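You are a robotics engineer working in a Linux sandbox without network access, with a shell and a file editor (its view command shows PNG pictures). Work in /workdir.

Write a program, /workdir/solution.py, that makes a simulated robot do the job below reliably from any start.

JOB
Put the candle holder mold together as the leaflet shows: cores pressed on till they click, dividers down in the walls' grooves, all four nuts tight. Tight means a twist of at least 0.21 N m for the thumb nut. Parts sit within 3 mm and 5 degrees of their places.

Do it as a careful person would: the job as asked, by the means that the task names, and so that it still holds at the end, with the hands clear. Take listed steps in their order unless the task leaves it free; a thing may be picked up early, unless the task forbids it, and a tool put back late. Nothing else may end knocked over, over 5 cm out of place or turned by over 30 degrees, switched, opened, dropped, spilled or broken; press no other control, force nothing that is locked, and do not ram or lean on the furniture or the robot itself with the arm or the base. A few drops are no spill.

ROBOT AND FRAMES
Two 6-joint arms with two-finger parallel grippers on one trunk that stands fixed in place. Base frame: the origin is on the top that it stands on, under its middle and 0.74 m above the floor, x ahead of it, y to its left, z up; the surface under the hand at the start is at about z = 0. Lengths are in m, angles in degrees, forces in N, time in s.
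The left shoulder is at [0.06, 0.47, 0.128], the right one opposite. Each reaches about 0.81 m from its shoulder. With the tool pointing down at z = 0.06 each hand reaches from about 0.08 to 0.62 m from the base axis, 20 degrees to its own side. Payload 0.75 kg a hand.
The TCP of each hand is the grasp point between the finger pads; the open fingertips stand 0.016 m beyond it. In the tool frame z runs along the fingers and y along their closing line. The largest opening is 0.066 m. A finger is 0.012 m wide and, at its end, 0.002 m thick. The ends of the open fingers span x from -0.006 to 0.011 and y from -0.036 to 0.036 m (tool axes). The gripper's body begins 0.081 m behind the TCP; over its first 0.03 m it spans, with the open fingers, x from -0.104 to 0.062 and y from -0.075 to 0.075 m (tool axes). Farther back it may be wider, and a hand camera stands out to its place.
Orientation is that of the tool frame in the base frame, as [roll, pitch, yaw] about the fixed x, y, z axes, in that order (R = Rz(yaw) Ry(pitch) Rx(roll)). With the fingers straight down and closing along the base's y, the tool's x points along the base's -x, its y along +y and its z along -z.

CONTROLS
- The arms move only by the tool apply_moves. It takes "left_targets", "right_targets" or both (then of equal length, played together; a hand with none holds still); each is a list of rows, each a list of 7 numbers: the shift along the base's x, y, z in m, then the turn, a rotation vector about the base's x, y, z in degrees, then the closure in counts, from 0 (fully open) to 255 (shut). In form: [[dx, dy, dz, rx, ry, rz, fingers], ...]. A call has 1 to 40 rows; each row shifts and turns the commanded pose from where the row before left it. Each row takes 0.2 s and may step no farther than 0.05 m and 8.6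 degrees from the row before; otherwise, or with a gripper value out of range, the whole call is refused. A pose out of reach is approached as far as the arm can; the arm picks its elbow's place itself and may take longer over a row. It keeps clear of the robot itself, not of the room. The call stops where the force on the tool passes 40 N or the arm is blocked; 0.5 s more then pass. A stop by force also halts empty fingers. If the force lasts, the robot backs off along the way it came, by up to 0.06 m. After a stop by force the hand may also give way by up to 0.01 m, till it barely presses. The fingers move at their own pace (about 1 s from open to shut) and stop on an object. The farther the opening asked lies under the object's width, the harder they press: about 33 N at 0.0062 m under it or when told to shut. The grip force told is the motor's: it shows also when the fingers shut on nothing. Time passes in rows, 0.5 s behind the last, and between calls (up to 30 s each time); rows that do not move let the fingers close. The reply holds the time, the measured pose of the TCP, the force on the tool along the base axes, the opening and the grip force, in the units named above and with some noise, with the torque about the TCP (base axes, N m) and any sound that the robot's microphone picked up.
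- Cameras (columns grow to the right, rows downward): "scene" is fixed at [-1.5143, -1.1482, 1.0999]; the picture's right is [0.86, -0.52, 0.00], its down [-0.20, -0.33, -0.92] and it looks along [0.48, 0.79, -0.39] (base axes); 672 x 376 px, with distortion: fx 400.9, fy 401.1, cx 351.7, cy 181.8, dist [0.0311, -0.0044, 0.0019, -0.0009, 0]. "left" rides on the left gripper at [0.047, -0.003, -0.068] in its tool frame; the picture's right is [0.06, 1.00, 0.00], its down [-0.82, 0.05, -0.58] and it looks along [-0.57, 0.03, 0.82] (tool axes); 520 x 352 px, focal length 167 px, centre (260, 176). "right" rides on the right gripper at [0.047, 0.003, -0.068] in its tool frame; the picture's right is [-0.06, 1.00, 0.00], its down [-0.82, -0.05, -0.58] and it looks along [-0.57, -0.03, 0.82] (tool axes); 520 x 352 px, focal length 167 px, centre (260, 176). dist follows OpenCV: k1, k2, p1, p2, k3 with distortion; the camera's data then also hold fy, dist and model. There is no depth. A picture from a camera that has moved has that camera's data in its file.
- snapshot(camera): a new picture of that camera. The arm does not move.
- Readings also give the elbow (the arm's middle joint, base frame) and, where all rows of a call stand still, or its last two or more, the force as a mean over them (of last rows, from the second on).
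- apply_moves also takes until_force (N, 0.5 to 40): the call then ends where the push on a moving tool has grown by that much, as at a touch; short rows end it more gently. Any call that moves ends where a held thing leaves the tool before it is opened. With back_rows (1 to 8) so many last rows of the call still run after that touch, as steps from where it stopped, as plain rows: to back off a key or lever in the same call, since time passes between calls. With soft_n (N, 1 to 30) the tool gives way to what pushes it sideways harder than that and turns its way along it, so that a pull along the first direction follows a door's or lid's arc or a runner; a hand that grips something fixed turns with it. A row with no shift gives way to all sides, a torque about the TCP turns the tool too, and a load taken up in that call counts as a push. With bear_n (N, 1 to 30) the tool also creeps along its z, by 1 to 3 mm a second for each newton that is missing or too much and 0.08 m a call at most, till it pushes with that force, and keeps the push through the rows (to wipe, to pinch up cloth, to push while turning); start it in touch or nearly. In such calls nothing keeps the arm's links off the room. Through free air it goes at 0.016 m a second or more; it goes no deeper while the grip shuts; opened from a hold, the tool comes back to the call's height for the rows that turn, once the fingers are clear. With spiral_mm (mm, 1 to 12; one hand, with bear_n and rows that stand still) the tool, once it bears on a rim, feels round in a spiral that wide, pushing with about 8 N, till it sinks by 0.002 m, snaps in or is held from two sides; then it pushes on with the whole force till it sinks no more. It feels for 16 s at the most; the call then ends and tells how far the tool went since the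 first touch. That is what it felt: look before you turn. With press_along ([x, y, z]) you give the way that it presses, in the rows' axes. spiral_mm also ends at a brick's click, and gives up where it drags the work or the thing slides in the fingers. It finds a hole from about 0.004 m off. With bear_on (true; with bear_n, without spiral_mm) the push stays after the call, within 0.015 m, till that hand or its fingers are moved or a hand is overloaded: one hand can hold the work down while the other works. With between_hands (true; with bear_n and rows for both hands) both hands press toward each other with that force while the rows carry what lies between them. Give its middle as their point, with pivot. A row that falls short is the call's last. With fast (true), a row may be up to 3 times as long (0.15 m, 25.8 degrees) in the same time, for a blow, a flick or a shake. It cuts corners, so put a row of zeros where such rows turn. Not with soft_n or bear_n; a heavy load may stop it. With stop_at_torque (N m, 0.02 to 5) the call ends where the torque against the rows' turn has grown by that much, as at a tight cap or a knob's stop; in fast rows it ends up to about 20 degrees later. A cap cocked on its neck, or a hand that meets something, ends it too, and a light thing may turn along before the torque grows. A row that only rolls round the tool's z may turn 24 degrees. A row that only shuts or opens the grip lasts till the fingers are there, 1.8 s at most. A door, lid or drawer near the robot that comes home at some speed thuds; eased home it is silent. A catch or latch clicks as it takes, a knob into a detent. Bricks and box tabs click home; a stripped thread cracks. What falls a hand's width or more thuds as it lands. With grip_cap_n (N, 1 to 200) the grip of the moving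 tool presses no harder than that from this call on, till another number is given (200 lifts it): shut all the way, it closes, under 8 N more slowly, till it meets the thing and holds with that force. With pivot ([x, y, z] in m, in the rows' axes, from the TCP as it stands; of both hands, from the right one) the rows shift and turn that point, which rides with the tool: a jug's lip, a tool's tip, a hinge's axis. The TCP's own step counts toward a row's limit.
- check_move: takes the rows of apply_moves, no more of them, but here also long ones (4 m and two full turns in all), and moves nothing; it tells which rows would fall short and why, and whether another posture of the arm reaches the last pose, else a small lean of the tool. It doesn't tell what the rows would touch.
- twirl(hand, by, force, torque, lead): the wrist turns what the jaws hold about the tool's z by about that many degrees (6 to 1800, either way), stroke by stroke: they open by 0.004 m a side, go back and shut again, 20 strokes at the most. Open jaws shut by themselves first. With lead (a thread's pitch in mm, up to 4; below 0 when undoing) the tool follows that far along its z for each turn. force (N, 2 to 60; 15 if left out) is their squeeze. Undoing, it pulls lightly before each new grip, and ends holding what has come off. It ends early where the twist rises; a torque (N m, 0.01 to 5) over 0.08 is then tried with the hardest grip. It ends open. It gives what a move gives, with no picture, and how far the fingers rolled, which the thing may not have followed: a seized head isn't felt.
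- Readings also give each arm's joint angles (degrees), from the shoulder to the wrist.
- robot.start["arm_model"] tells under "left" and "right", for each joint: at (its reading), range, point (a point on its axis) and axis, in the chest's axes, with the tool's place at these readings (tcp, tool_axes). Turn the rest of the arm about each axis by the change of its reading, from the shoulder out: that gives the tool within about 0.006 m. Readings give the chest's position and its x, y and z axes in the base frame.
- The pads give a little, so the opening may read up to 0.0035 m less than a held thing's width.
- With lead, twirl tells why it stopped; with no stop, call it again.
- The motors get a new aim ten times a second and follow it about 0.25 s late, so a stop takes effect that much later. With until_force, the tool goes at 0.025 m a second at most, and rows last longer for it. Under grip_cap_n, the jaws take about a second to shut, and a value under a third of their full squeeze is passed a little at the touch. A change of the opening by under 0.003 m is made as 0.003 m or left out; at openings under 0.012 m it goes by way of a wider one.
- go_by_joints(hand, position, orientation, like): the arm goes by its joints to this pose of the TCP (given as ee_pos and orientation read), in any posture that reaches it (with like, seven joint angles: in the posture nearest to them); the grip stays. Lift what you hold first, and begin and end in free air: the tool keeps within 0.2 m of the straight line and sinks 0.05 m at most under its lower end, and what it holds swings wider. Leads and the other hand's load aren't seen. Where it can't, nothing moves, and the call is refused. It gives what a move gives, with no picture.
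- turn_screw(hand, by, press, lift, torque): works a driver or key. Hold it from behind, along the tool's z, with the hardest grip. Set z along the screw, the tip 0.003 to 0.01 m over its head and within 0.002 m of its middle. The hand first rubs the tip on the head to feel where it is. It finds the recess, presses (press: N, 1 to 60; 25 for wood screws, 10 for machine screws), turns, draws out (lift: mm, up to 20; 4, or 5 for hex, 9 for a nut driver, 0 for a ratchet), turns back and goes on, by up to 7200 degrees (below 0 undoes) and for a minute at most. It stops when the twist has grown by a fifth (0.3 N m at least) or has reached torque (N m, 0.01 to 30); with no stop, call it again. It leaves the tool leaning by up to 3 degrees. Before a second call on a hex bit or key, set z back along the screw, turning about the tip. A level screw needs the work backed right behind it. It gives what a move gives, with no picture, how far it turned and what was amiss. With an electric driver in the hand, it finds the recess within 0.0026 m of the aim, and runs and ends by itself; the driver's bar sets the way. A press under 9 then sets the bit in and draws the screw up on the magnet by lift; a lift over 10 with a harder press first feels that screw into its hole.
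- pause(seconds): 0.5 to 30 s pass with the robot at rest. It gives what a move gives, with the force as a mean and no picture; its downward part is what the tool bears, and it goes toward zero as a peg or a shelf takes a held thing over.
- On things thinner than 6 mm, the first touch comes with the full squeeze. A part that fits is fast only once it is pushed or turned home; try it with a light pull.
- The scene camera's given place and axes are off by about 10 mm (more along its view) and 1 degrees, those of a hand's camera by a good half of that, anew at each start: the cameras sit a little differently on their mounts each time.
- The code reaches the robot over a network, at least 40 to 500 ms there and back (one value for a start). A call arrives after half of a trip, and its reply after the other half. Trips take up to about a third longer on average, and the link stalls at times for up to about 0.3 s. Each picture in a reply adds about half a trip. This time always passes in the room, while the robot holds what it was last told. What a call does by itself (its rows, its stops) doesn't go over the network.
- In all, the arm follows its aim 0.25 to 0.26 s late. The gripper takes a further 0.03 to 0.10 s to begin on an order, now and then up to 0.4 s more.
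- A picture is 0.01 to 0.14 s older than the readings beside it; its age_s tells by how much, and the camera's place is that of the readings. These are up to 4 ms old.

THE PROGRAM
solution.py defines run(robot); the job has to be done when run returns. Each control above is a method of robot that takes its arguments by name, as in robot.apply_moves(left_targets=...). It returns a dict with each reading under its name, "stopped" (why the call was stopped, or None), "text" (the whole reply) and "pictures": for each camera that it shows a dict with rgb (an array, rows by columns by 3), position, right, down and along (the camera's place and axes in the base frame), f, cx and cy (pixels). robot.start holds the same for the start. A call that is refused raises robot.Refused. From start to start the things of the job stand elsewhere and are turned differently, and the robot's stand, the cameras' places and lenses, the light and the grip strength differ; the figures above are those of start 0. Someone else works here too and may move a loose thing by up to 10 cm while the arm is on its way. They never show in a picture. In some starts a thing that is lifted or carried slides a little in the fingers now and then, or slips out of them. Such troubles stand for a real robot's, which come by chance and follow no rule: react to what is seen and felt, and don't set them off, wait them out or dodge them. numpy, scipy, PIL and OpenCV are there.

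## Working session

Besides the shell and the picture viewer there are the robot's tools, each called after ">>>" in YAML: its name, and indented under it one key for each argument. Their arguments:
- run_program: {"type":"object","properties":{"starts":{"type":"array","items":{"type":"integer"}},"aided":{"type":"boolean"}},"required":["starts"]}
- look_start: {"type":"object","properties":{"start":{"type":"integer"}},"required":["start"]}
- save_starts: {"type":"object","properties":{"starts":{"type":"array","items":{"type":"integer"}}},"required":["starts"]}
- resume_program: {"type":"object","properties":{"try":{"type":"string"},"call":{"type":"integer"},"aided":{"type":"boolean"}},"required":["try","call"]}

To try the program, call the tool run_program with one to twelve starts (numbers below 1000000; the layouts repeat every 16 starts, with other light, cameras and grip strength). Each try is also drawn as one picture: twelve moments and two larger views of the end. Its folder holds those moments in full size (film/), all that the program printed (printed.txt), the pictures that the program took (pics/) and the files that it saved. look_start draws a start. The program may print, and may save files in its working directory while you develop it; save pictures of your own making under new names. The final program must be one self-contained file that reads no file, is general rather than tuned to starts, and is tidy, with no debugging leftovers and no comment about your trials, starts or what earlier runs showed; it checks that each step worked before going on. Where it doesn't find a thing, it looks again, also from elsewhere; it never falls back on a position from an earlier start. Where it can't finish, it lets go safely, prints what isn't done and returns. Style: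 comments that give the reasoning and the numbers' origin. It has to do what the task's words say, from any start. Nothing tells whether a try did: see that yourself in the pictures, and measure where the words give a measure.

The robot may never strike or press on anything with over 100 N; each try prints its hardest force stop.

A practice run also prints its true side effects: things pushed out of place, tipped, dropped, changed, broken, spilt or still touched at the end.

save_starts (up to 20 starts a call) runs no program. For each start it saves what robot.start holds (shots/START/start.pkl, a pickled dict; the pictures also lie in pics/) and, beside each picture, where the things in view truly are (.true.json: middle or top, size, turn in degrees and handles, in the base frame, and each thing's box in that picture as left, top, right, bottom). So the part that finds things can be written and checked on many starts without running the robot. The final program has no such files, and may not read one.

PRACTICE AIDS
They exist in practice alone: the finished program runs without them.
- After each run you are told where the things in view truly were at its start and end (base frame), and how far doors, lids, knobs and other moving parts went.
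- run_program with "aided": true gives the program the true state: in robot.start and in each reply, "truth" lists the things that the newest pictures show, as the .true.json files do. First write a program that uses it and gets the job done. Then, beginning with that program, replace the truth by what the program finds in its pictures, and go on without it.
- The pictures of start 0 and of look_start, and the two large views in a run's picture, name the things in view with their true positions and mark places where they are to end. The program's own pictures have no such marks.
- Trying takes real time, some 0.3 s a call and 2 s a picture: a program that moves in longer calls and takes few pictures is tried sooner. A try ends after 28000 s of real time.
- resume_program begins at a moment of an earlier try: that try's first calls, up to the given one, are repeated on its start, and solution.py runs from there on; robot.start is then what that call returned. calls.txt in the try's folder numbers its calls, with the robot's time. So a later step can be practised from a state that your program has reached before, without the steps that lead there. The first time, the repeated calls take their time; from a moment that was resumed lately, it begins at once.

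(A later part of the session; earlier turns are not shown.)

View /workdir/runs/002_start1/pics/000_right.png

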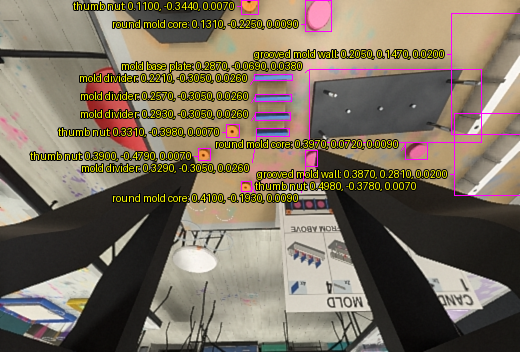

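View /workdir/runs/002_start1/pics/000_scene.png

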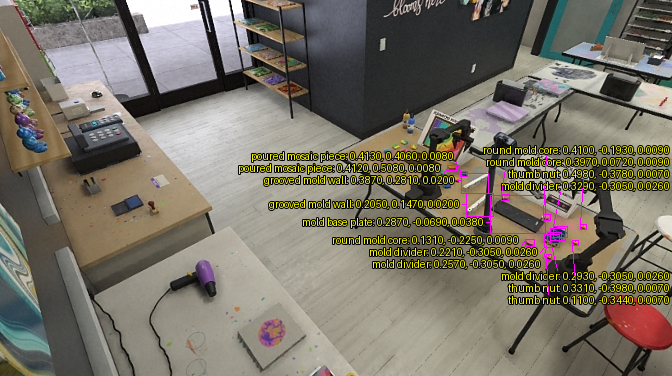

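```bash
cd /workdir; mkdir -p tools tmp; cat > tools/overview.py <<'E'
import pickle, json, numpy as np, cv2
for cam in ('right','left'):
    ims=[]
    for s in range(16):
        d=pickle.load(open(f'shots/{s}/start.pkl','rb'))
        im=d['pictures'][cam]['rgb'][:,:,::-1].copy()
        cv2.putText(im,str(s),(5,340),0,1,(0,255,255),2)
        ims.append(im)
    print(set(i.shape for i in ims))
    cv2.imwrite(f'tmp/all_{cam}.png',np.vstack([np.hstack(ims[i*4:i*4+4]) for i in range(4)]))
from scipy.spatial.transform import Rotation as R
for s in range(16):
    d=pickle.load(open(f'shots/{s}/start.pkl','rb'))
    print('==',s,d['left_ee_pos'],d['right_ee_pos'],d['left_gripper_width'],d['chest position'])
    for cam in ('left','right'):
        p=d['pictures'][cam]; Rm=R.from_euler('xyz',d[cam+'_orientation'],degrees=True).as_matrix()
        print('  ',cam,np.round(Rm.T@(p['position']-d[cam+'_ee_pos']),4),np.round(Rm.T@p['right'],3),np.round(Rm.T@p['along'],3),p['f'],p['cx'],p['cy'],p.get('dist'))
    p=d['pictures']['scene']; print('  scene',p['position'],p['f'],p['rgb'].shape)
    th={}
    for cam in ('scene','left','right'):
        for t in json.load(open(f'shots/{s}/pics/000_{cam}.true.json'))['things']:
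            th[(t['name'],tuple(t['centre']))]=t
    for t in th.values(): print('     ',t['name'],t['centre'],t['size'],t['yaw'])
E
python3 tools/overview.py
```

```text
{(352, 520, 3)}
{(352, 520, 3)}
== 0 [0.394, 0.4699, 0.2022] [0.3257, -0.3795, 0.3165] 0.0659 [0.0, 0.0001, 0.1278]
   left [ 0.0463 -0.0025 -0.0685] [0.06  0.998 0.   ] [-0.574  0.034  0.818] 166.9 260.0 176.0 None
   right [ 0.0463  0.0023 -0.0684] [-0.059  0.998 -0.   ] [-0.574 -0.034  0.818] 166.9 260.0 176.0 None
  scene [-1.5143 -1.1482  1.0999] 400.9 (376, 672, 3)
      mold base plate [0.207, -0.013, 0.038] [0.29, 0.124, 0.075] 108.0
      grooved mold wall [0.295, 0.182, 0.02] [0.28, 0.022, 0.04] -177.0
      grooved mold wall [0.304, 0.31, 0.02] [0.28, 0.022, 0.04] -5.0
      mold divider [0.271, -0.255, 0.026] [0.071, 0.006, 0.04] -90.0
      mold divider [0.307, -0.255, 0.026] [0.071, 0.006, 0.04] -90.0
      mold divider [0.343, -0.255, 0.026] [0.071, 0.006, 0.04] -90.0
      mold divider [0.379, -0.255, 0.026] [0.071, 0.006, 0.04] -90.0
      round mold core [0.41, -0.001, 0.009] [0.04, 0.04, 0.018] -30.0
      round mold core [0.44, -0.092, 0.009] [0.04, 0.04, 0.018] -66.0
      round mold core [0.451, -0.343, 0.009] [0.04, 0.04, 0.018] 169.0
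      thumb nut [0.422, -0.172, 0.007] [0.029, 0.029, 0.014] -160.0
      thumb nut [0.55, -0.283, 0.007] [0.029, 0.029, 0.014] 177.0
      thumb nut [0.487, -0.197, 0.007] [0.029, 0.029, 0.014] 72.0
      thumb nut [0.363, -0.325, 0.007] [0.029, 0.029, 0.014] 110.0
      poured mosaic piece [0.366, 0.456, 0.008] [0.06, 0.04, 0.016] -75.0
      poured mosaic piece [0.463, 0.456, 0.008] [0.038, 0.045, 0.016] -140.0
== 1 [0.3948, 0.4704, 0.202] [0.2515, -0.3354, 0.3377] 0.0661 [0.0002, -0.0001, 0.1281]
   left [ 0.0475 -0.004  -0.0687] [0.059 0.998 0.001] [-0.575  0.034  0.817] 166.9 260.0 176.0 None
   right [ 0.048   0.0026 -0.0686] [-0.062  0.998  0.001] [-0.575 -0.036  0.817] 166.9 260.0 176.0 None
  scene [-1.5659 -0.539   1.5284] 347.9 (376, 672, 3)
      mold base plate [0.287, -0.069, 0.038] [0.29, 0.124, 0.075] -87.0
      grooved mold wall [0.205, 0.147, 0.02] [0.28, 0.022, 0.04] -180.0
      grooved mold wall [0.387, 0.281, 0.02] [0.28, 0.022, 0.04] 174.0
      mold divider [0.221, -0.305, 0.026] [0.071, 0.006, 0.04] -90.0
      mold divider [0.257, -0.305, 0.026] [0.071, 0.006, 0.04] -90.0
      mold divider [0.293, -0.305, 0.026] [0.071, 0.006, 0.04] -90.0
      mold divider [0.329, -0.305, 0.026] [0.071, 0.006, 0.04] -90.0
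      round mold core [0.397, 0.072, 0.009] [0.04, 0.04, 0.018] 11.0
      round mold core [0.41, -0.193, 0.009] [0.04, 0.04, 0.018] 99.0
      round mold core [0.131, -0.225, 0.009] [0.04, 0.04, 0.018] -131.0
      thumb nut [0.498, -0.378, 0.007] [0.029, 0.029, 0.014] -177.0
      thumb nut [0.39, -0.479, 0.007] [0.029, 0.029, 0.014] 174.0
      thumb nut [0.331, -0.398, 0.007] [0.029, 0.029, 0.014] -61.0
      thumb nut [0.11, -0.344, 0.007] [0.029, 0.029, 0.014] -104.0
      poured mosaic piece [0.412, 0.508, 0.008] [0.057, 0.041, 0.016] -55.0
      poured mosaic piece [0.413, 0.406, 0.008] [0.038, 0.045, 0.016] -140.0
== 2 [0.3505, 0.0402, 0.2214] [0.2908, -0.2018, 0.2744] 0.0659 [0.0001, 0.0002, 0.1281]
   left [ 0.0463 -0.0032 -0.0688] [ 0.059  0.998 -0.   ] [-0.574  0.034  0.818] 166.9 260.0 176.0 None
   right [ 0.0472  0.0022 -0.0686] [-0.059  0.998  0.   ] [-0.574 -0.034  0.818] 166.9 260.0 176.0 None
  scene [-1.4129 -0.9107  0.8284] 345.7 (376, 672, 3)
      mold base plate [0.189, 0.044, 0.038] [0.29, 0.124, 0.075] 80.0
      grooved mold wall [0.339, 0.265, 0.02] [0.28, 0.022, 0.04] 178.0
      grooved mold wall [0.435, 0.343, 0.02] [0.28, 0.022, 0.04] -1.0
      mold divider [0.221, -0.205, 0.026] [0.071, 0.006, 0.04] -90.0
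      mold divider [0.257, -0.205, 0.026] [0.071, 0.006, 0.04] -90.0
      mold divider [0.293, -0.205, 0.026] [0.071, 0.006, 0.04] -90.0
      mold divider [0.329, -0.205, 0.026] [0.071, 0.006, 0.04] -90.0
      round mold core [0.429, 0.422, 0.009] [0.04, 0.04, 0.018] -136.0
      round mold core [0.354, -0.067, 0.009] [0.04, 0.04, 0.018] 105.0
      round mold core [0.343, 0.205, 0.009] [0.04, 0.04, 0.018] 74.0
      thumb nut [0.42, 0.024, 0.007] [0.029, 0.029, 0.014] 124.0
      thumb nut [0.2, -0.283, 0.007] [0.029, 0.029, 0.014] 71.0
      thumb nut [0.444, -0.367, 0.007] [0.029, 0.029, 0.014] 90.0
      thumb nut [0.14, -0.188, 0.007] [0.029, 0.029, 0.014] 177.0
      leaflet [0.576, -0.004, 0.133] [0.42, 0.193, 0.265] -90.0
      large mixing cup [0.62, -0.36, 0.054] [0.082, 0.078, 0.108] -86.0
== 3 [0.396, 0.4686, 0.2658] [0.3091, -0.3944, 0.2728] 0.066 [0.0001, 0.0, 0.1279]
   left [ 0.0473 -0.0018 -0.0689] [ 0.058  0.998 -0.003] [-0.573  0.035  0.819] 166.9 260.0 176.0 None
   right [ 0.0463  0.0032 -0.0685] [-0.061  0.998 -0.001] [-0.573 -0.034  0.819] 166.9 260.0 176.0 None
  scene [-0.6348 -1.892   0.7063] 514.7 (376, 672, 3)
      mold base plate [0.257, -0.045, 0.038] [0.29, 0.124, 0.075] 99.0
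      grooved mold wall [0.323, 0.15, 0.02] [0.28, 0.022, 0.04] 177.0
      grooved mold wall [0.233, 0.314, 0.02] [0.28, 0.022, 0.04] -149.0
      mold divider [0.271, -0.255, 0.026] [0.071, 0.006, 0.04] -90.0
      mold divider [0.307, -0.255, 0.026] [0.071, 0.006, 0.04] -90.0
      mold divider [0.343, -0.255, 0.026] [0.071, 0.006, 0.04] -90.0
      mold divider [0.379, -0.255, 0.026] [0.071, 0.006, 0.04] -90.0
      round mold core [0.418, -0.04, 0.009] [0.04, 0.04, 0.018] 60.0
      round mold core [0.441, -0.269, 0.009] [0.04, 0.04, 0.018] 36.0
      round mold core [0.404, -0.116, 0.009] [0.04, 0.04, 0.018] 13.0
      thumb nut [0.517, -0.316, 0.007] [0.029, 0.029, 0.014] 111.0
      thumb nut [0.261, -0.458, 0.007] [0.029, 0.029, 0.014] -155.0
      thumb nut [0.445, -0.346, 0.007] [0.029, 0.029, 0.014] 42.0
      thumb nut [0.227, -0.329, 0.007] [0.029, 0.029, 0.014] 136.0
      poured mosaic piece [0.366, 0.456, 0.008] [0.06, 0.04, 0.016] -75.0
      poured mosaic piece [0.463, 0.456, 0.008] [0.038, 0.045, 0.016] -140.0
== 4 [0.2876, -0.0035, 0.2215] [0.2783, -0.3133, 0.3203] 0.066 [-0.0001, 0.0, 0.1279]
   left [ 0.0479 -0.0021 -0.0688] [ 0.061  0.998 -0.   ] [-0.575  0.035  0.817] 166.9 260.0 176.0 None
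   right [ 0.047   0.0043 -0.0686] [-0.059  0.998 -0.   ] [-0.575 -0.033  0.818] 166.9 260.0 176.0 None
  scene [-0.3489 -1.1041  0.635 ] 386.6 (376, 672, 3)
      mold base plate [0.226, 0.068, 0.038] [0.29, 0.124, 0.075] -11.0
      grooved mold wall [0.332, 0.239, 0.02] [0.28, 0.022, 0.04] -159.0
      grooved mold wall [0.452, 0.377, 0.02] [0.28, 0.022, 0.04] -169.0
      mold divider [0.271, -0.205, 0.026] [0.071, 0.006, 0.04] -90.0
      mold divider [0.307, -0.205, 0.026] [0.071, 0.006, 0.04] -90.0
      mold divider [0.343, -0.205, 0.026] [0.071, 0.006, 0.04] -90.0
      mold divider [0.379, -0.205, 0.026] [0.071, 0.006, 0.04] -90.0
      round mold core [0.42, -0.149, 0.009] [0.04, 0.04, 0.018] 88.0
      round mold core [0.476, 0.093, 0.009] [0.04, 0.04, 0.018] 35.0
      round mold core [0.242, -0.118, 0.009] [0.04, 0.04, 0.018] 0.0
      thumb nut [0.514, -0.233, 0.007] [0.029, 0.029, 0.014] -30.0
      thumb nut [0.399, -0.308, 0.007] [0.029, 0.029, 0.014] -117.0
      thumb nut [0.408, -0.401, 0.007] [0.029, 0.029, 0.014] -21.0
      leaflet [0.64, 0.028, 0.133] [0.42, 0.193, 0.265] -92.0
== 5 [0.287, 0.0173, 0.2212] [0.3173, -0.327, 0.3024] 0.066 [-0.0002, 0.0, 0.128]
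   left [ 0.0469 -0.0019 -0.0686] [ 0.058  0.998 -0.   ] [-0.573  0.033  0.819] 166.9 260.0 176.0 None
   right [ 0.0462  0.003  -0.0687] [-0.062  0.998  0.   ] [-0.574 -0.036  0.818] 166.9 260.0 176.0 None
  scene [-1.1742 -0.9736  0.8988] 318.1 (376, 672, 3)
      mold base plate [0.33, -0.01, 0.038] [0.29, 0.124, 0.075] -91.0
      grooved mold wall [0.358, 0.218, 0.02] [0.28, 0.022, 0.04] -177.0
      grooved mold wall [0.413, 0.314, 0.02] [0.28, 0.022, 0.04] -174.0
      mold divider [0.271, -0.255, 0.026] [0.071, 0.006, 0.04] -90.0
      mold divider [0.307, -0.255, 0.026] [0.071, 0.006, 0.04] -90.0
      mold divider [0.343, -0.255, 0.026] [0.071, 0.006, 0.04] -90.0
      mold divider [0.379, -0.255, 0.026] [0.071, 0.006, 0.04] -90.0
      round mold core [0.469, 0.078, 0.009] [0.04, 0.04, 0.018] 5.0
      round mold core [0.476, 0.012, 0.009] [0.04, 0.04, 0.018] -31.0
      round mold core [0.484, 0.154, 0.009] [0.04, 0.04, 0.018] -160.0
      thumb nut [0.33, -0.365, 0.007] [0.029, 0.029, 0.014] -37.0
      thumb nut [0.47, -0.227, 0.007] [0.029, 0.029, 0.014] -17.0
      thumb nut [0.418, -0.395, 0.007] [0.029, 0.029, 0.014] 80.0
      thumb nut [0.185, -0.058, 0.007] [0.029, 0.029, 0.014] 51.0
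      leaflet [0.638, -0.059, 0.133] [0.42, 0.193, 0.265] -91.0
      large mixing cup [0.62, -0.49, 0.054] [0.082, 0.078, 0.108] 131.0
== 6 [0.3468, 0.0614, 0.2209] [0.3525, -0.3409, 0.2571] 0.0659 [0.0, 0.0001, 0.1282]
   left [ 0.0467 -0.0018 -0.0684] [0.06  0.998 0.001] [-0.573  0.033  0.819] 166.9 260.0 176.0 None
   right [ 0.0461  0.0026 -0.0684] [-0.059  0.998  0.002] [-0.573 -0.035  0.819] 166.9 260.0 176.0 None
  scene [-0.6456 -1.8802  0.8184] 514.7 (376, 672, 3)
      mold base plate [0.321, 0.018, 0.038] [0.29, 0.124, 0.075] -83.0
      grooved mold wall [0.394, 0.21, 0.02] [0.28, 0.022, 0.04] -177.0
      grooved mold wall [0.388, 0.304, 0.02] [0.28, 0.022, 0.04] 8.0
      mold divider [0.271, -0.255, 0.026] [0.071, 0.006, 0.04] -90.0
      mold divider [0.307, -0.255, 0.026] [0.071, 0.006, 0.04] -90.0
      mold divider [0.343, -0.255, 0.026] [0.071, 0.006, 0.04] -90.0
      mold divider [0.379, -0.255, 0.026] [0.071, 0.006, 0.04] -90.0
      round mold core [0.446, 0.116, 0.009] [0.04, 0.04, 0.018] -32.0
      round mold core [0.53, -0.33, 0.009] [0.04, 0.04, 0.018] 150.0
      round mold core [0.463, -0.033, 0.009] [0.04, 0.04, 0.018] 114.0
      thumb nut [0.093, -0.186, 0.007] [0.029, 0.029, 0.014] -155.0
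      thumb nut [0.443, -0.167, 0.007] [0.029, 0.029, 0.014] 114.0
      thumb nut [0.198, -0.073, 0.007] [0.029, 0.029, 0.014] 87.0
      thumb nut [0.269, -0.457, 0.007] [0.029, 0.029, 0.014] -40.0
      leaflet [0.621, -0.038, 0.133] [0.42, 0.193, 0.265] -88.0
      large mixing cup [0.62, -0.49, 0.054] [0.082, 0.078, 0.108] 131.0
== 7 [0.3968, 0.4692, 0.288] [0.2642, -0.3745, 0.2937] 0.066 [-0.0, 0.0001, 0.1281]
   left [ 0.0464 -0.0022 -0.0687] [0.061 0.998 0.001] [-0.574  0.034  0.818] 166.9 260.0 176.0 None
   right [ 0.0461  0.0022 -0.0688] [-0.059  0.998  0.001] [-0.574 -0.035  0.818] 166.9 260.0 176.0 None
  scene [-0.7644 -0.6732  1.512 ] 335.4 (376, 672, 3)
      mold base plate [0.364, -0.036, 0.038] [0.29, 0.124, 0.075] -99.0
      grooved mold wall [0.231, 0.154, 0.02] [0.28, 0.022, 0.04] -2.0
      grooved mold wall [0.525, 0.297, 0.02] [0.28, 0.022, 0.04] -169.0
      mold divider [0.271, -0.255, 0.026] [0.071, 0.006, 0.04] -90.0
      mold divider [0.307, -0.255, 0.026] [0.071, 0.006, 0.04] -90.0
      mold divider [0.343, -0.255, 0.026] [0.071, 0.006, 0.04] -90.0
      mold divider [0.379, -0.255, 0.026] [0.071, 0.006, 0.04] -90.0
      round mold core [0.214, -0.099, 0.009] [0.04, 0.04, 0.018] -179.0
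      round mold core [0.498, 0.21, 0.009] [0.04, 0.04, 0.018] -63.0
      round mold core [0.106, -0.089, 0.009] [0.04, 0.04, 0.018] 163.0
      thumb nut [0.493, 0.094, 0.007] [0.029, 0.029, 0.014] 158.0
      thumb nut [0.486, -0.219, 0.007] [0.029, 0.029, 0.014] 45.0
      thumb nut [0.166, -0.365, 0.007] [0.029, 0.029, 0.014] 138.0
      thumb nut [0.357, -0.386, 0.007] [0.029, 0.029, 0.014] 121.0
      poured mosaic piece [0.366, 0.456, 0.008] [0.06, 0.04, 0.016] -75.0
      poured mosaic piece [0.463, 0.456, 0.008] [0.038, 0.045, 0.016] -140.0
== 8 [0.2875, 0.0054, 0.2212] [0.3087, -0.2824, 0.3146] 0.066 [-0.0001, -0.0001, 0.1281]
   left [ 0.0471 -0.0038 -0.0688] [ 0.06   0.998 -0.   ] [-0.573  0.035  0.819] 166.9 260.0 176.0 None
   right [ 0.0481  0.0025 -0.0687] [-0.06   0.998  0.001] [-0.573 -0.036  0.819] 166.9 260.0 176.0 None
  scene [-0.3301 -1.3081  0.8608] 514.7 (376, 672, 3)
      mold base plate [0.19, 0.069, 0.038] [0.29, 0.124, 0.075] -90.0
      grooved mold wall [0.458, 0.238, 0.02] [0.28, 0.022, 0.04] 0.0
      grooved mold wall [0.251, 0.317, 0.02] [0.28, 0.022, 0.04] -166.0
      mold divider [0.221, -0.205, 0.026] [0.071, 0.006, 0.04] -90.0
      mold divider [0.257, -0.205, 0.026] [0.071, 0.006, 0.04] -90.0
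      mold divider [0.293, -0.205, 0.026] [0.071, 0.006, 0.04] -90.0
      mold divider [0.329, -0.205, 0.026] [0.071, 0.006, 0.04] -90.0
      round mold core [0.376, -0.015, 0.009] [0.04, 0.04, 0.018] -74.0
      round mold core [0.145, -0.174, 0.009] [0.04, 0.04, 0.018] 143.0
      round mold core [0.378, 0.052, 0.009] [0.04, 0.04, 0.018] -79.0
      thumb nut [0.36, -0.116, 0.007] [0.029, 0.029, 0.014] 68.0
      thumb nut [0.384, -0.253, 0.007] [0.029, 0.029, 0.014] -163.0
      thumb nut [0.325, -0.296, 0.007] [0.029, 0.029, 0.014] 44.0
      thumb nut [0.401, -0.171, 0.007] [0.029, 0.029, 0.014] -120.0
      leaflet [0.569, -0.021, 0.133] [0.42, 0.193, 0.265] -94.0
      large mixing cup [0.57, -0.44, 0.054] [0.082, 0.078, 0.108] 131.0
== 9 [0.2875, 0.0154, 0.2205] [0.3538, -0.4314, 0.324] 0.066 [-0.0001, -0.0001, 0.128]
   left [ 0.0479 -0.0023 -0.0688] [0.06  0.998 0.001] [-0.574  0.034  0.818] 166.9 260.0 176.0 None
   right [ 0.0469  0.0039 -0.0689] [-0.06   0.998  0.   ] [-0.574 -0.034  0.818] 166.9 260.0 176.0 None
  scene [-0.1124 -1.0675  0.664 ] 414.1 (376, 672, 3)
      mold base plate [0.319, -0.002, 0.038] [0.29, 0.124, 0.075] -84.0
      grooved mold wall [0.287, 0.289, 0.02] [0.28, 0.022, 0.04] -180.0
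      grooved mold wall [0.369, 0.391, 0.02] [0.28, 0.022, 0.04] 178.0
      mold divider [0.221, -0.205, 0.026] [0.071, 0.006, 0.04] -90.0
      mold divider [0.257, -0.205, 0.026] [0.071, 0.006, 0.04] -90.0
      mold divider [0.293, -0.205, 0.026] [0.071, 0.006, 0.04] -90.0
      mold divider [0.329, -0.205, 0.026] [0.071, 0.006, 0.04] -90.0
      round mold core [0.433, 0.225, 0.009] [0.04, 0.04, 0.018] -140.0
      round mold core [0.393, -0.219, 0.009] [0.04, 0.04, 0.018] 148.0
      round mold core [0.442, -0.104, 0.009] [0.04, 0.04, 0.018] 46.0
      thumb nut [0.292, -0.351, 0.007] [0.029, 0.029, 0.014] 90.0
      thumb nut [0.1, -0.076, 0.007] [0.029, 0.029, 0.014] 176.0
      thumb nut [0.147, -0.304, 0.007] [0.029, 0.029, 0.014] 68.0
      thumb nut [0.4, -0.309, 0.007] [0.029, 0.029, 0.014] -26.0
      leaflet [0.584, 0.03, 0.133] [0.42, 0.193, 0.265] -90.0
      large mixing cup [0.57, -0.44, 0.054] [0.082, 0.078, 0.108] 131.0
== 10 [0.344, 0.0762, 0.221] [0.359, -0.3119, 0.2532] 0.066 [0.0001, -0.0, 0.1279]
   left [ 0.0469 -0.0035 -0.0686] [ 0.06   0.998 -0.001] [-0.574  0.035  0.818] 166.9 260.0 176.0 None
   right [ 0.0479  0.0022 -0.0687] [-0.061  0.998 -0.002] [-0.573 -0.034  0.818] 166.9 260.0 176.0 None
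  scene [-0.0534 -1.0386  0.6256] 404.7 (376, 672, 3)
      mold base plate [0.306, 0.067, 0.038] [0.29, 0.124, 0.075] -85.0
      grooved mold wall [0.35, 0.276, 0.02] [0.28, 0.022, 0.04] -176.0
      grooved mold wall [0.314, 0.349, 0.02] [0.28, 0.022, 0.04] -170.0
      mold divider [0.221, -0.205, 0.026] [0.071, 0.006, 0.04] -90.0
      mold divider [0.257, -0.205, 0.026] [0.071, 0.006, 0.04] -90.0
      mold divider [0.293, -0.205, 0.026] [0.071, 0.006, 0.04] -90.0
      mold divider [0.329, -0.205, 0.026] [0.071, 0.006, 0.04] -90.0
      round mold core [0.425, 0.168, 0.009] [0.04, 0.04, 0.018] -99.0
      round mold core [0.426, -0.128, 0.009] [0.04, 0.04, 0.018] -151.0
      round mold core [0.44, -0.335, 0.009] [0.04, 0.04, 0.018] -104.0
      thumb nut [0.327, -0.123, 0.007] [0.029, 0.029, 0.014] -122.0
      thumb nut [0.45, -0.222, 0.007] [0.029, 0.029, 0.014] -74.0
      thumb nut [0.431, 0.079, 0.007] [0.029, 0.029, 0.014] 165.0
      thumb nut [0.377, -0.311, 0.007] [0.029, 0.029, 0.014] 177.0
      leaflet [0.584, 0.03, 0.133] [0.42, 0.193, 0.265] -90.0
      large mixing cup [0.57, -0.44, 0.054] [0.082, 0.078, 0.108] 131.0
== 11 [0.2882, -0.0023, 0.221] [0.4004, -0.4323, 0.2658] 0.066 [0.0002, 0.0001, 0.1279]
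   left [ 0.0472 -0.0038 -0.0686] [ 0.059  0.998 -0.002] [-0.574  0.036  0.818] 166.9 260.0 176.0 None
   right [ 0.0477  0.0028 -0.0685] [-0.061  0.998 -0.002] [-0.575 -0.033  0.818] 166.9 260.0 176.0 None
  scene [-1.3605 -0.7591  1.3346] 354.6 (376, 672, 3)
      mold base plate [0.31, 0.082, 0.038] [0.29, 0.124, 0.075] 96.0
      grooved mold wall [0.414, 0.112, 0.02] [0.28, 0.022, 0.04] 90.0
      grooved mold wall [0.207, 0.287, 0.02] [0.28, 0.022, 0.04] -172.0
      mold divider [0.221, -0.205, 0.026] [0.071, 0.006, 0.04] -90.0
      mold divider [0.257, -0.205, 0.026] [0.071, 0.006, 0.04] -90.0
      mold divider [0.293, -0.205, 0.026] [0.071, 0.006, 0.04] -90.0
      mold divider [0.329, -0.205, 0.026] [0.071, 0.006, 0.04] -90.0
      round mold core [0.299, 0.389, 0.009] [0.04, 0.04, 0.018] 120.0
      round mold core [0.165, -0.006, 0.009] [0.04, 0.04, 0.018] 136.0
      round mold core [0.368, -0.147, 0.009] [0.04, 0.04, 0.018] 1.0
      thumb nut [0.064, -0.122, 0.007] [0.029, 0.029, 0.014] 139.0
      thumb nut [0.454, -0.167, 0.007] [0.029, 0.029, 0.014] -131.0
      thumb nut [0.335, -0.305, 0.007] [0.029, 0.029, 0.014] 114.0
      thumb nut [0.164, -0.238, 0.007] [0.029, 0.029, 0.014] 172.0
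      large mixing cup [0.57, -0.44, 0.054] [0.082, 0.078, 0.108] 131.0
      large mixing cup [0.62, -0.36, 0.054] [0.082, 0.078, 0.108] -86.0
== 12 [0.3951, 0.4697, 0.2548] [0.3367, -0.3041, 0.262] 0.066 [-0.0, -0.0001, 0.1281]
   left [ 0.0463 -0.0034 -0.0688] [ 0.06   0.998 -0.001] [-0.573  0.035  0.819] 166.9 260.0 176.0 None
   right [ 0.0484  0.0021 -0.0678] [-0.059  0.998 -0.   ] [-0.573 -0.034  0.819] 166.9 260.0 176.0 None
  scene [-1.3562 -0.9424  1.4711] 409.0 (376, 672, 3)
      mold base plate [0.28, 0.026, 0.038] [0.29, 0.124, 0.075] -90.0
      grooved mold wall [0.267, 0.247, 0.02] [0.28, 0.022, 0.04] 168.0
      grooved mold wall [0.345, 0.398, 0.02] [0.28, 0.022, 0.04] -175.0
      mold divider [0.221, -0.205, 0.026] [0.071, 0.006, 0.04] -90.0
      mold divider [0.257, -0.205, 0.026] [0.071, 0.006, 0.04] -90.0
      mold divider [0.293, -0.205, 0.026] [0.071, 0.006, 0.04] -90.0
      mold divider [0.329, -0.205, 0.026] [0.071, 0.006, 0.04] -90.0
      round mold core [0.387, 0.156, 0.009] [0.04, 0.04, 0.018] -87.0
      round mold core [0.406, -0.129, 0.009] [0.04, 0.04, 0.018] -30.0
      round mold core [0.391, -0.053, 0.009] [0.04, 0.04, 0.018] 69.0
      thumb nut [0.165, 0.017, 0.007] [0.029, 0.029, 0.014] 116.0
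      thumb nut [0.406, -0.202, 0.007] [0.029, 0.029, 0.014] -109.0
      thumb nut [0.178, -0.327, 0.007] [0.029, 0.029, 0.014] -112.0
      thumb nut [0.299, -0.314, 0.007] [0.029, 0.029, 0.014] 23.0
      poured mosaic piece [0.413, 0.506, 0.008] [0.038, 0.045, 0.016] -140.0
      poured mosaic piece [0.316, 0.506, 0.008] [0.06, 0.04, 0.016] -75.0
== 13 [0.2876, 0.0037, 0.2216] [0.3395, -0.3825, 0.3269] 0.066 [0.0, -0.0001, 0.128]
   left [ 0.0462 -0.0032 -0.0687] [ 0.059  0.998 -0.001] [-0.574  0.035  0.818] 166.9 260.0 176.0 None
   right [ 0.0484  0.0019 -0.0679] [-0.06   0.998 -0.001] [-0.576 -0.034  0.817] 166.9 260.0 176.0 None
  scene [-1.1151  2.9356  0.966 ] 428.2 (376, 672, 3)
      mold base plate [0.229, -0.04, 0.038] [0.29, 0.124, 0.075] -136.0
      grooved mold wall [0.283, 0.155, 0.02] [0.28, 0.022, 0.04] 0.0
      grooved mold wall [0.291, 0.277, 0.02] [0.28, 0.022, 0.04] -170.0
      mold divider [0.271, -0.255, 0.026] [0.071, 0.006, 0.04] -90.0
      mold divider [0.307, -0.255, 0.026] [0.071, 0.006, 0.04] -90.0
      mold divider [0.343, -0.255, 0.026] [0.071, 0.006, 0.04] -90.0
      mold divider [0.379, -0.255, 0.026] [0.071, 0.006, 0.04] -90.0
      round mold core [0.418, 0.364, 0.009] [0.04, 0.04, 0.018] 5.0
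      round mold core [0.487, -0.129, 0.009] [0.04, 0.04, 0.018] -101.0
      round mold core [0.47, 0.022, 0.009] [0.04, 0.04, 0.018] -107.0
      thumb nut [0.495, -0.232, 0.007] [0.029, 0.029, 0.014] 122.0
      thumb nut [0.427, -0.267, 0.007] [0.029, 0.029, 0.014] -125.0
      thumb nut [0.251, -0.395, 0.007] [0.029, 0.029, 0.014] -71.0
      thumb nut [0.506, -0.297, 0.007] [0.029, 0.029, 0.014] 148.0
      leaflet [0.634, -0.02, 0.133] [0.42, 0.193, 0.265] -90.0
      large mixing cup [0.62, -0.49, 0.054] [0.082, 0.078, 0.108] 131.0
== 14 [0.3962, 0.4686, 0.2935] [0.3035, -0.3687, 0.3009] 0.066 [-0.0, 0.0, 0.1279]
   left [ 0.046  -0.0025 -0.0687] [ 0.061  0.998 -0.   ] [-0.574  0.035  0.818] 166.9 260.0 176.0 None
   right [ 0.0468  0.002  -0.0686] [-0.058  0.998 -0.001] [-0.573 -0.032  0.819] 166.9 260.0 176.0 None
  scene [-1.0209 -0.7695  1.2943] 328.8 (376, 672, 3)
      mold base plate [0.247, 0.062, 0.038] [0.29, 0.124, 0.075] -22.0
      grooved mold wall [0.357, 0.208, 0.02] [0.28, 0.022, 0.04] -178.0
      grooved mold wall [0.478, 0.332, 0.02] [0.28, 0.022, 0.04] -12.0
      mold divider [0.271, -0.255, 0.026] [0.071, 0.006, 0.04] -90.0
      mold divider [0.307, -0.255, 0.026] [0.071, 0.006, 0.04] -90.0
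      mold divider [0.343, -0.255, 0.026] [0.071, 0.006, 0.04] -90.0
      mold divider [0.379, -0.255, 0.026] [0.071, 0.006, 0.04] -90.0
      round mold core [0.307, -0.152, 0.009] [0.04, 0.04, 0.018] 72.0
      round mold core [0.454, -0.034, 0.009] [0.04, 0.04, 0.018] 52.0
      round mold core [0.375, -0.133, 0.009] [0.04, 0.04, 0.018] -174.0
      thumb nut [0.493, -0.31, 0.007] [0.029, 0.029, 0.014] 152.0
      thumb nut [0.368, -0.356, 0.007] [0.029, 0.029, 0.014] -26.0
      thumb nut [0.158, -0.199, 0.007] [0.029, 0.029, 0.014] 105.0
      thumb nut [0.231, -0.119, 0.007] [0.029, 0.029, 0.014] -169.0
      poured mosaic piece [0.366, 0.456, 0.008] [0.06, 0.04, 0.016] -75.0
      poured mosaic piece [0.463, 0.456, 0.008] [0.038, 0.045, 0.016] -140.0
== 15 [0.3494, 0.0474, 0.2204] [0.4303, -0.3516, 0.2231] 0.0659 [-0.0001, -0.0001, 0.128]
   left [ 0.0472 -0.0019 -0.0689] [0.06  0.998 0.   ] [-0.575  0.034  0.818] 166.9 260.0 176.0 None
   right [ 0.0463  0.0032 -0.0688] [-0.06   0.998 -0.   ] [-0.575 -0.034  0.817] 166.9 260.0 176.0 None
  scene [-0.3902 -1.4084  0.6843] 484.7 (376, 672, 3)
      mold base plate [0.34, 0.03, 0.038] [0.29, 0.124, 0.075] -90.0
      grooved mold wall [0.276, 0.254, 0.02] [0.28, 0.022, 0.04] 165.0
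      grooved mold wall [0.514, 0.36, 0.02] [0.28, 0.022, 0.04] -7.0
      mold divider [0.271, -0.205, 0.026] [0.071, 0.006, 0.04] -90.0
      mold divider [0.307, -0.205, 0.026] [0.071, 0.006, 0.04] -90.0
      mold divider [0.343, -0.205, 0.026] [0.071, 0.006, 0.04] -90.0
      mold divider [0.379, -0.205, 0.026] [0.071, 0.006, 0.04] -90.0
      round mold core [0.467, -0.05, 0.009] [0.04, 0.04, 0.018] 86.0
      round mold core [0.454, 0.138, 0.009] [0.04, 0.04, 0.018] -52.0
      round mold core [0.22, 0.068, 0.009] [0.04, 0.04, 0.018] -146.0
      thumb nut [0.102, -0.126, 0.007] [0.029, 0.029, 0.014] 128.0
      thumb nut [0.55, -0.258, 0.007] [0.029, 0.029, 0.014] 38.0
      thumb nut [0.305, -0.374, 0.007] [0.029, 0.029, 0.014] 97.0
      large mixing cup [0.62, -0.44, 0.054] [0.082, 0.078, 0.108] 131.0
      leaflet [0.615, 0.082, 0.133] [0.42, 0.193, 0.265] -90.0
      large mixing cup [0.67, -0.36, 0.054] [0.082, 0.078, 0.108] -86.0
```

View /workdir/tmp/all_right.png

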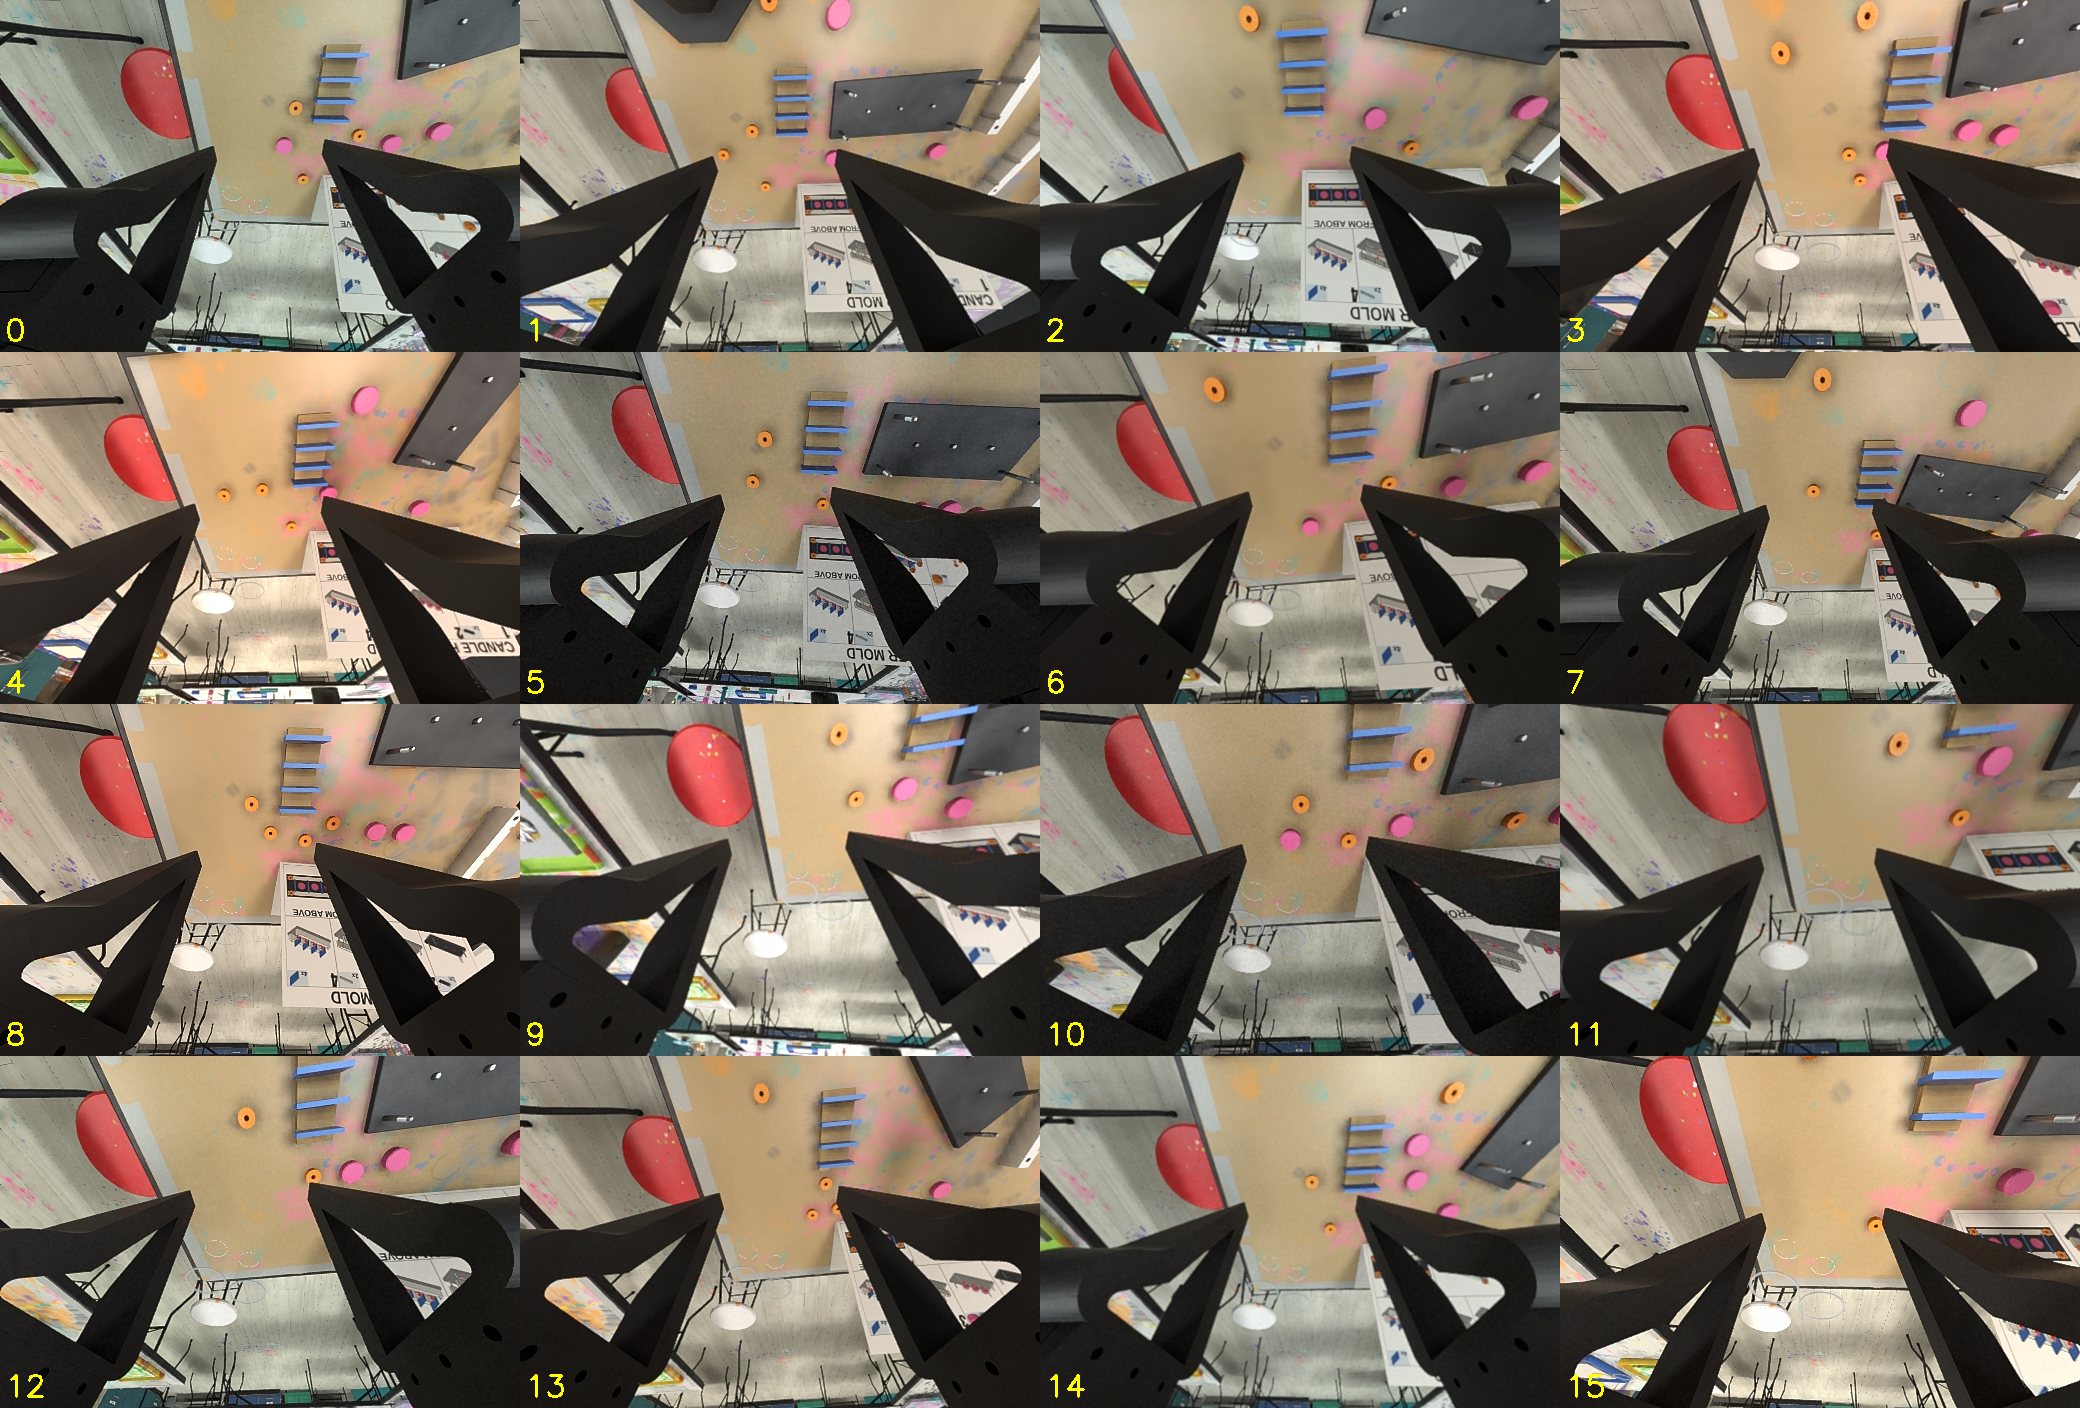

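View /workdir/tmp/all_left.png

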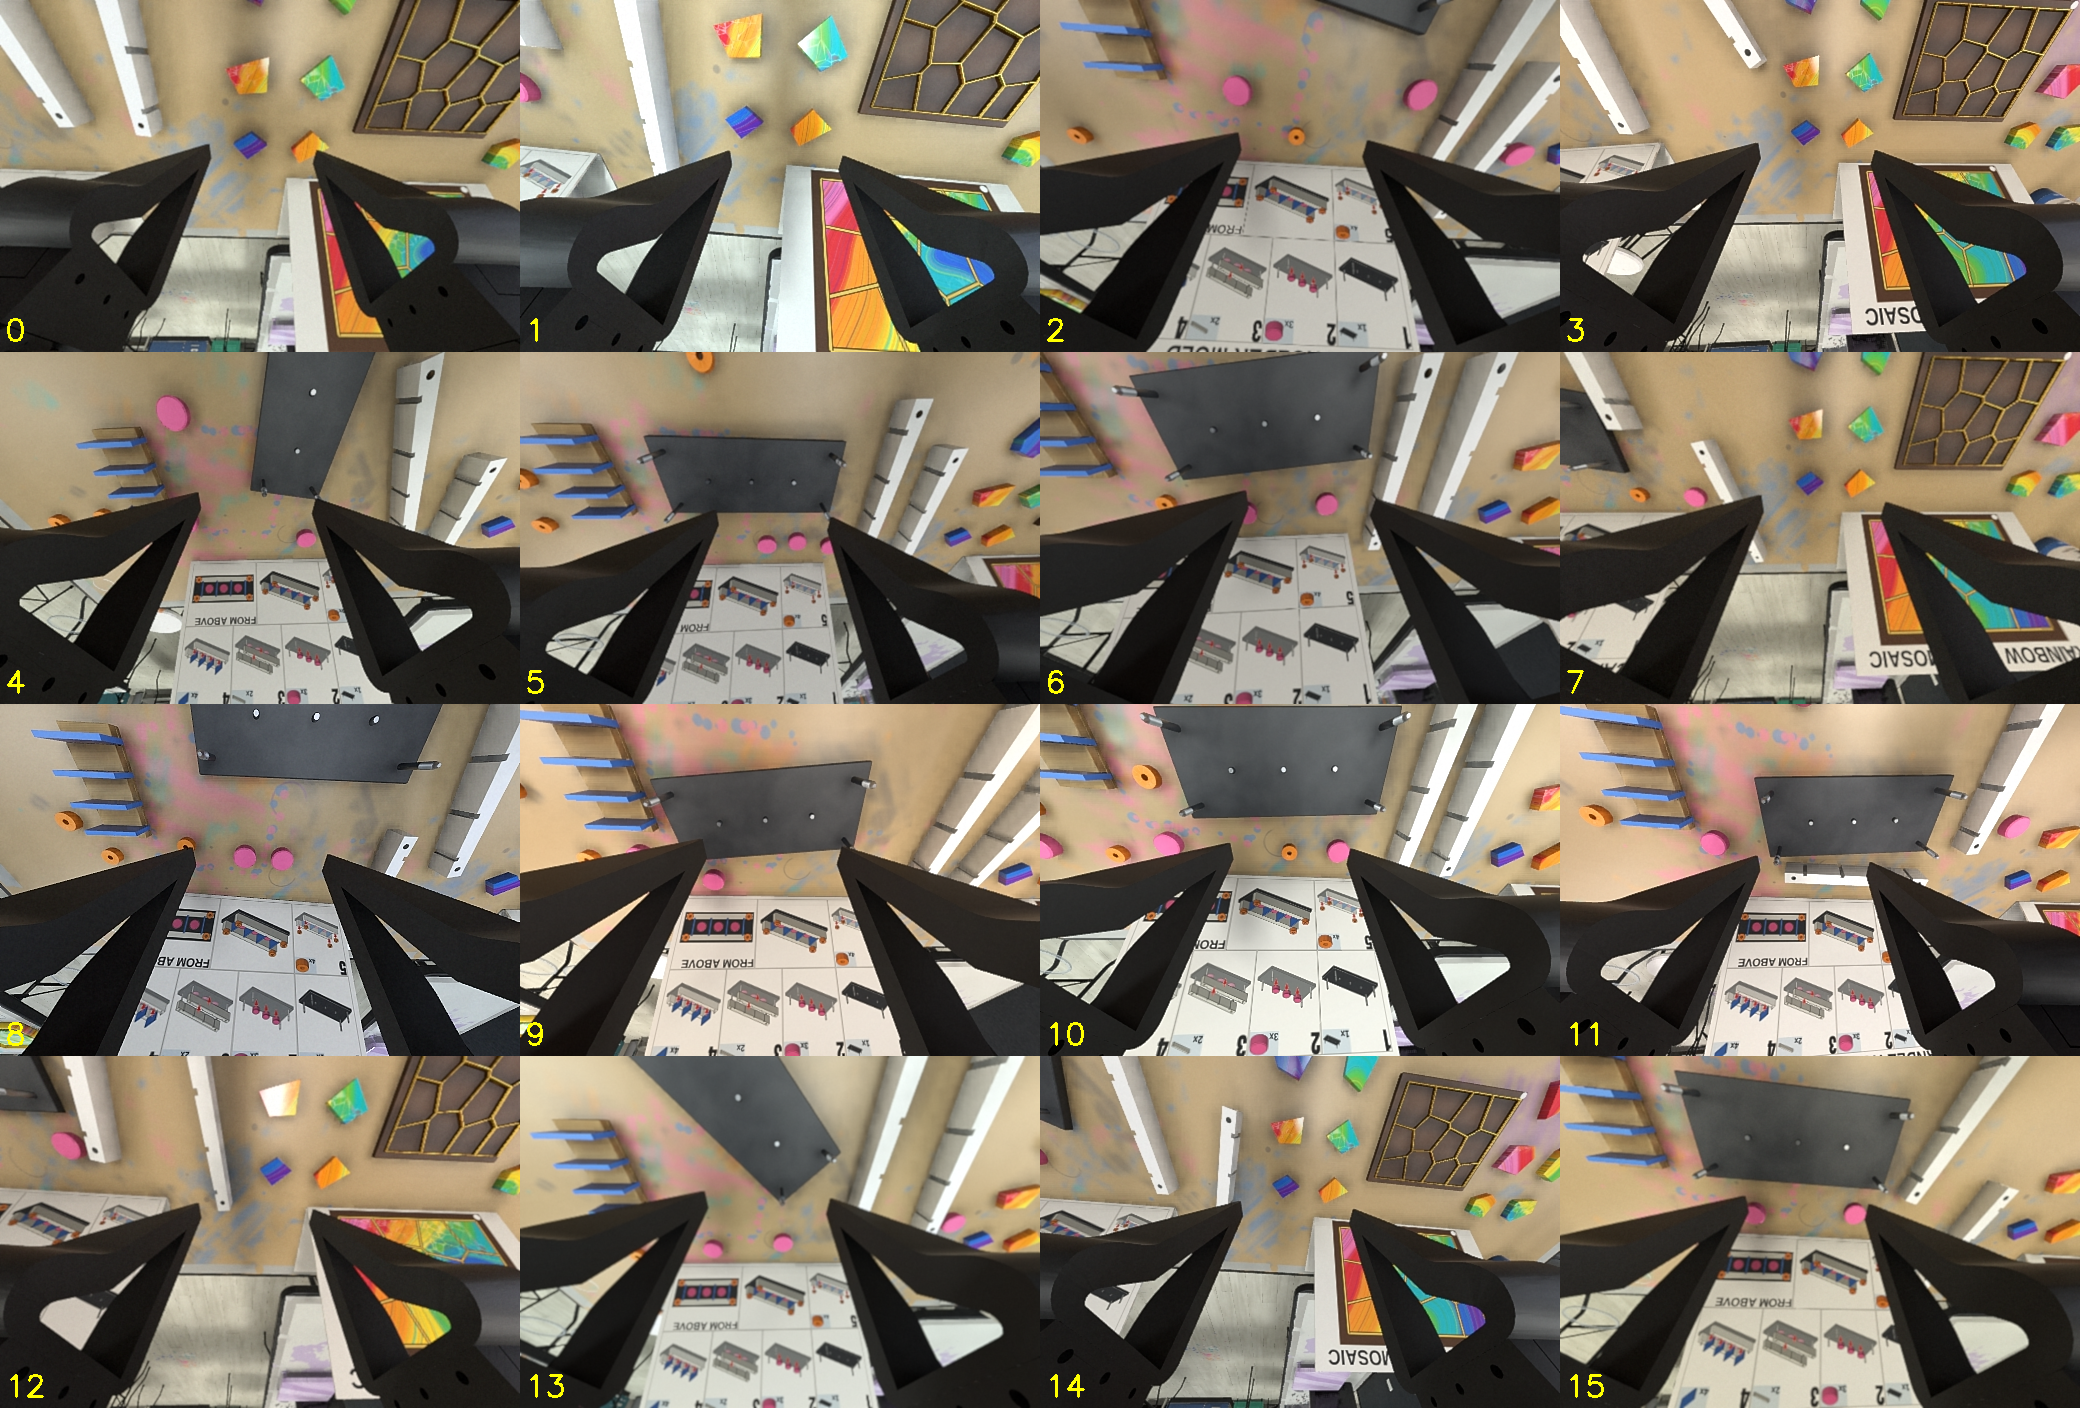

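```bash
cd /workdir; cat > solution.py <<'E'
import numpy as np, pickle, time, os, sys
from scipy.spatial.transform import Rotation as Rot
DOWN=np.diag([-1.,1,-1])
def Rz(a): return Rot.from_euler('z',a,degrees=True).as_matrix()
def Ry(a): return Rot.from_euler('y',a,degrees=True).as_matrix()
def Rx(a): return Rot.from_euler('x',a,degrees=True).as_matrix()
LOG=[]
def run(robot):
    print(os.getcwd(), os.listdir('.'), os.path.exists('/workdir/tools'), sys.version, os.cpu_count())
    print([a for a in dir(robot) if not a.startswith('_')])
    st=robot.start
    print(st.get('truth'))
    cmd={h:[np.array(st[h+'_ee_pos']),Rot.from_euler('xyz',st[h+'_orientation'],degrees=True).as_matrix()] for h in('left','right')}
    def go(h,p,R,g=0):
        p=np.array(p,float)
        d=p-cmd[h][0]; w=Rot.from_matrix(R@cmd[h][1].T).as_rotvec(degrees=True)
        n=int(max(1,np.ceil(np.linalg.norm(d)/0.03),np.ceil(np.linalg.norm(w)/8)))
        t=time.time()
        r=robot.apply_moves(**{h+'_targets':[[*(d/n),*(w/n),g]]*n})
        cmd[h]=[p,R]
        print('go',h,p,'->',r[h+'_ee_pos'],r[h+'_orientation'],r[h+'_force'],r['stopped'],list(r['pictures']),round(time.time()-t,2),r['time_s'])
        return r
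    def snap(h):
        t=time.time()
        r=robot.snapshot(camera=h)
        print('snap',round(time.time()-t,2),list(r.keys()))
        LOG.append({k:(v if k!='pictures' else {c:dict(p) for c,p in v.items()}) for k,v in r.items()})
        return r
    r=go('left',[0.42,0.02,0.20],Ry(-30)@DOWN); print(r['text']); print(snap('left')['text'])
    go('left',[0.45,0.06,0.14],Ry(-20)@DOWN); snap('left')
    go('left',[0.45,-0.12,0.14],Ry(-20)@DOWN); snap('left')
    go('left',[0.47,-0.04,0.10],Ry(-60)@DOWN); snap('left')
    go('left',[0.40,0.0,0.2],DOWN); snap('left')
    go('left',[0.40,0.0,0.13],DOWN); snap('left')
    go('left',[0.40,0.12,0.10],DOWN); snap('left')
    go('left',[0.30,0.12,0.10],DOWN); snap('left')
    go('left',[0.38,0.22,0.10],DOWN); snap('left')
    go('left',[0.30,0.22,0.08],DOWN); snap('left')
    go('left',[0.30,0.22,0.08],DOWN,255); snap('left')
    go('right',[0.38,-0.255,0.12],DOWN); snap('right')
    go('right',[0.35,-0.365,0.05],DOWN); snap('right')
    pickle.dump(LOG,open('log.pkl','wb'))
E
```

```text
(no output)
```

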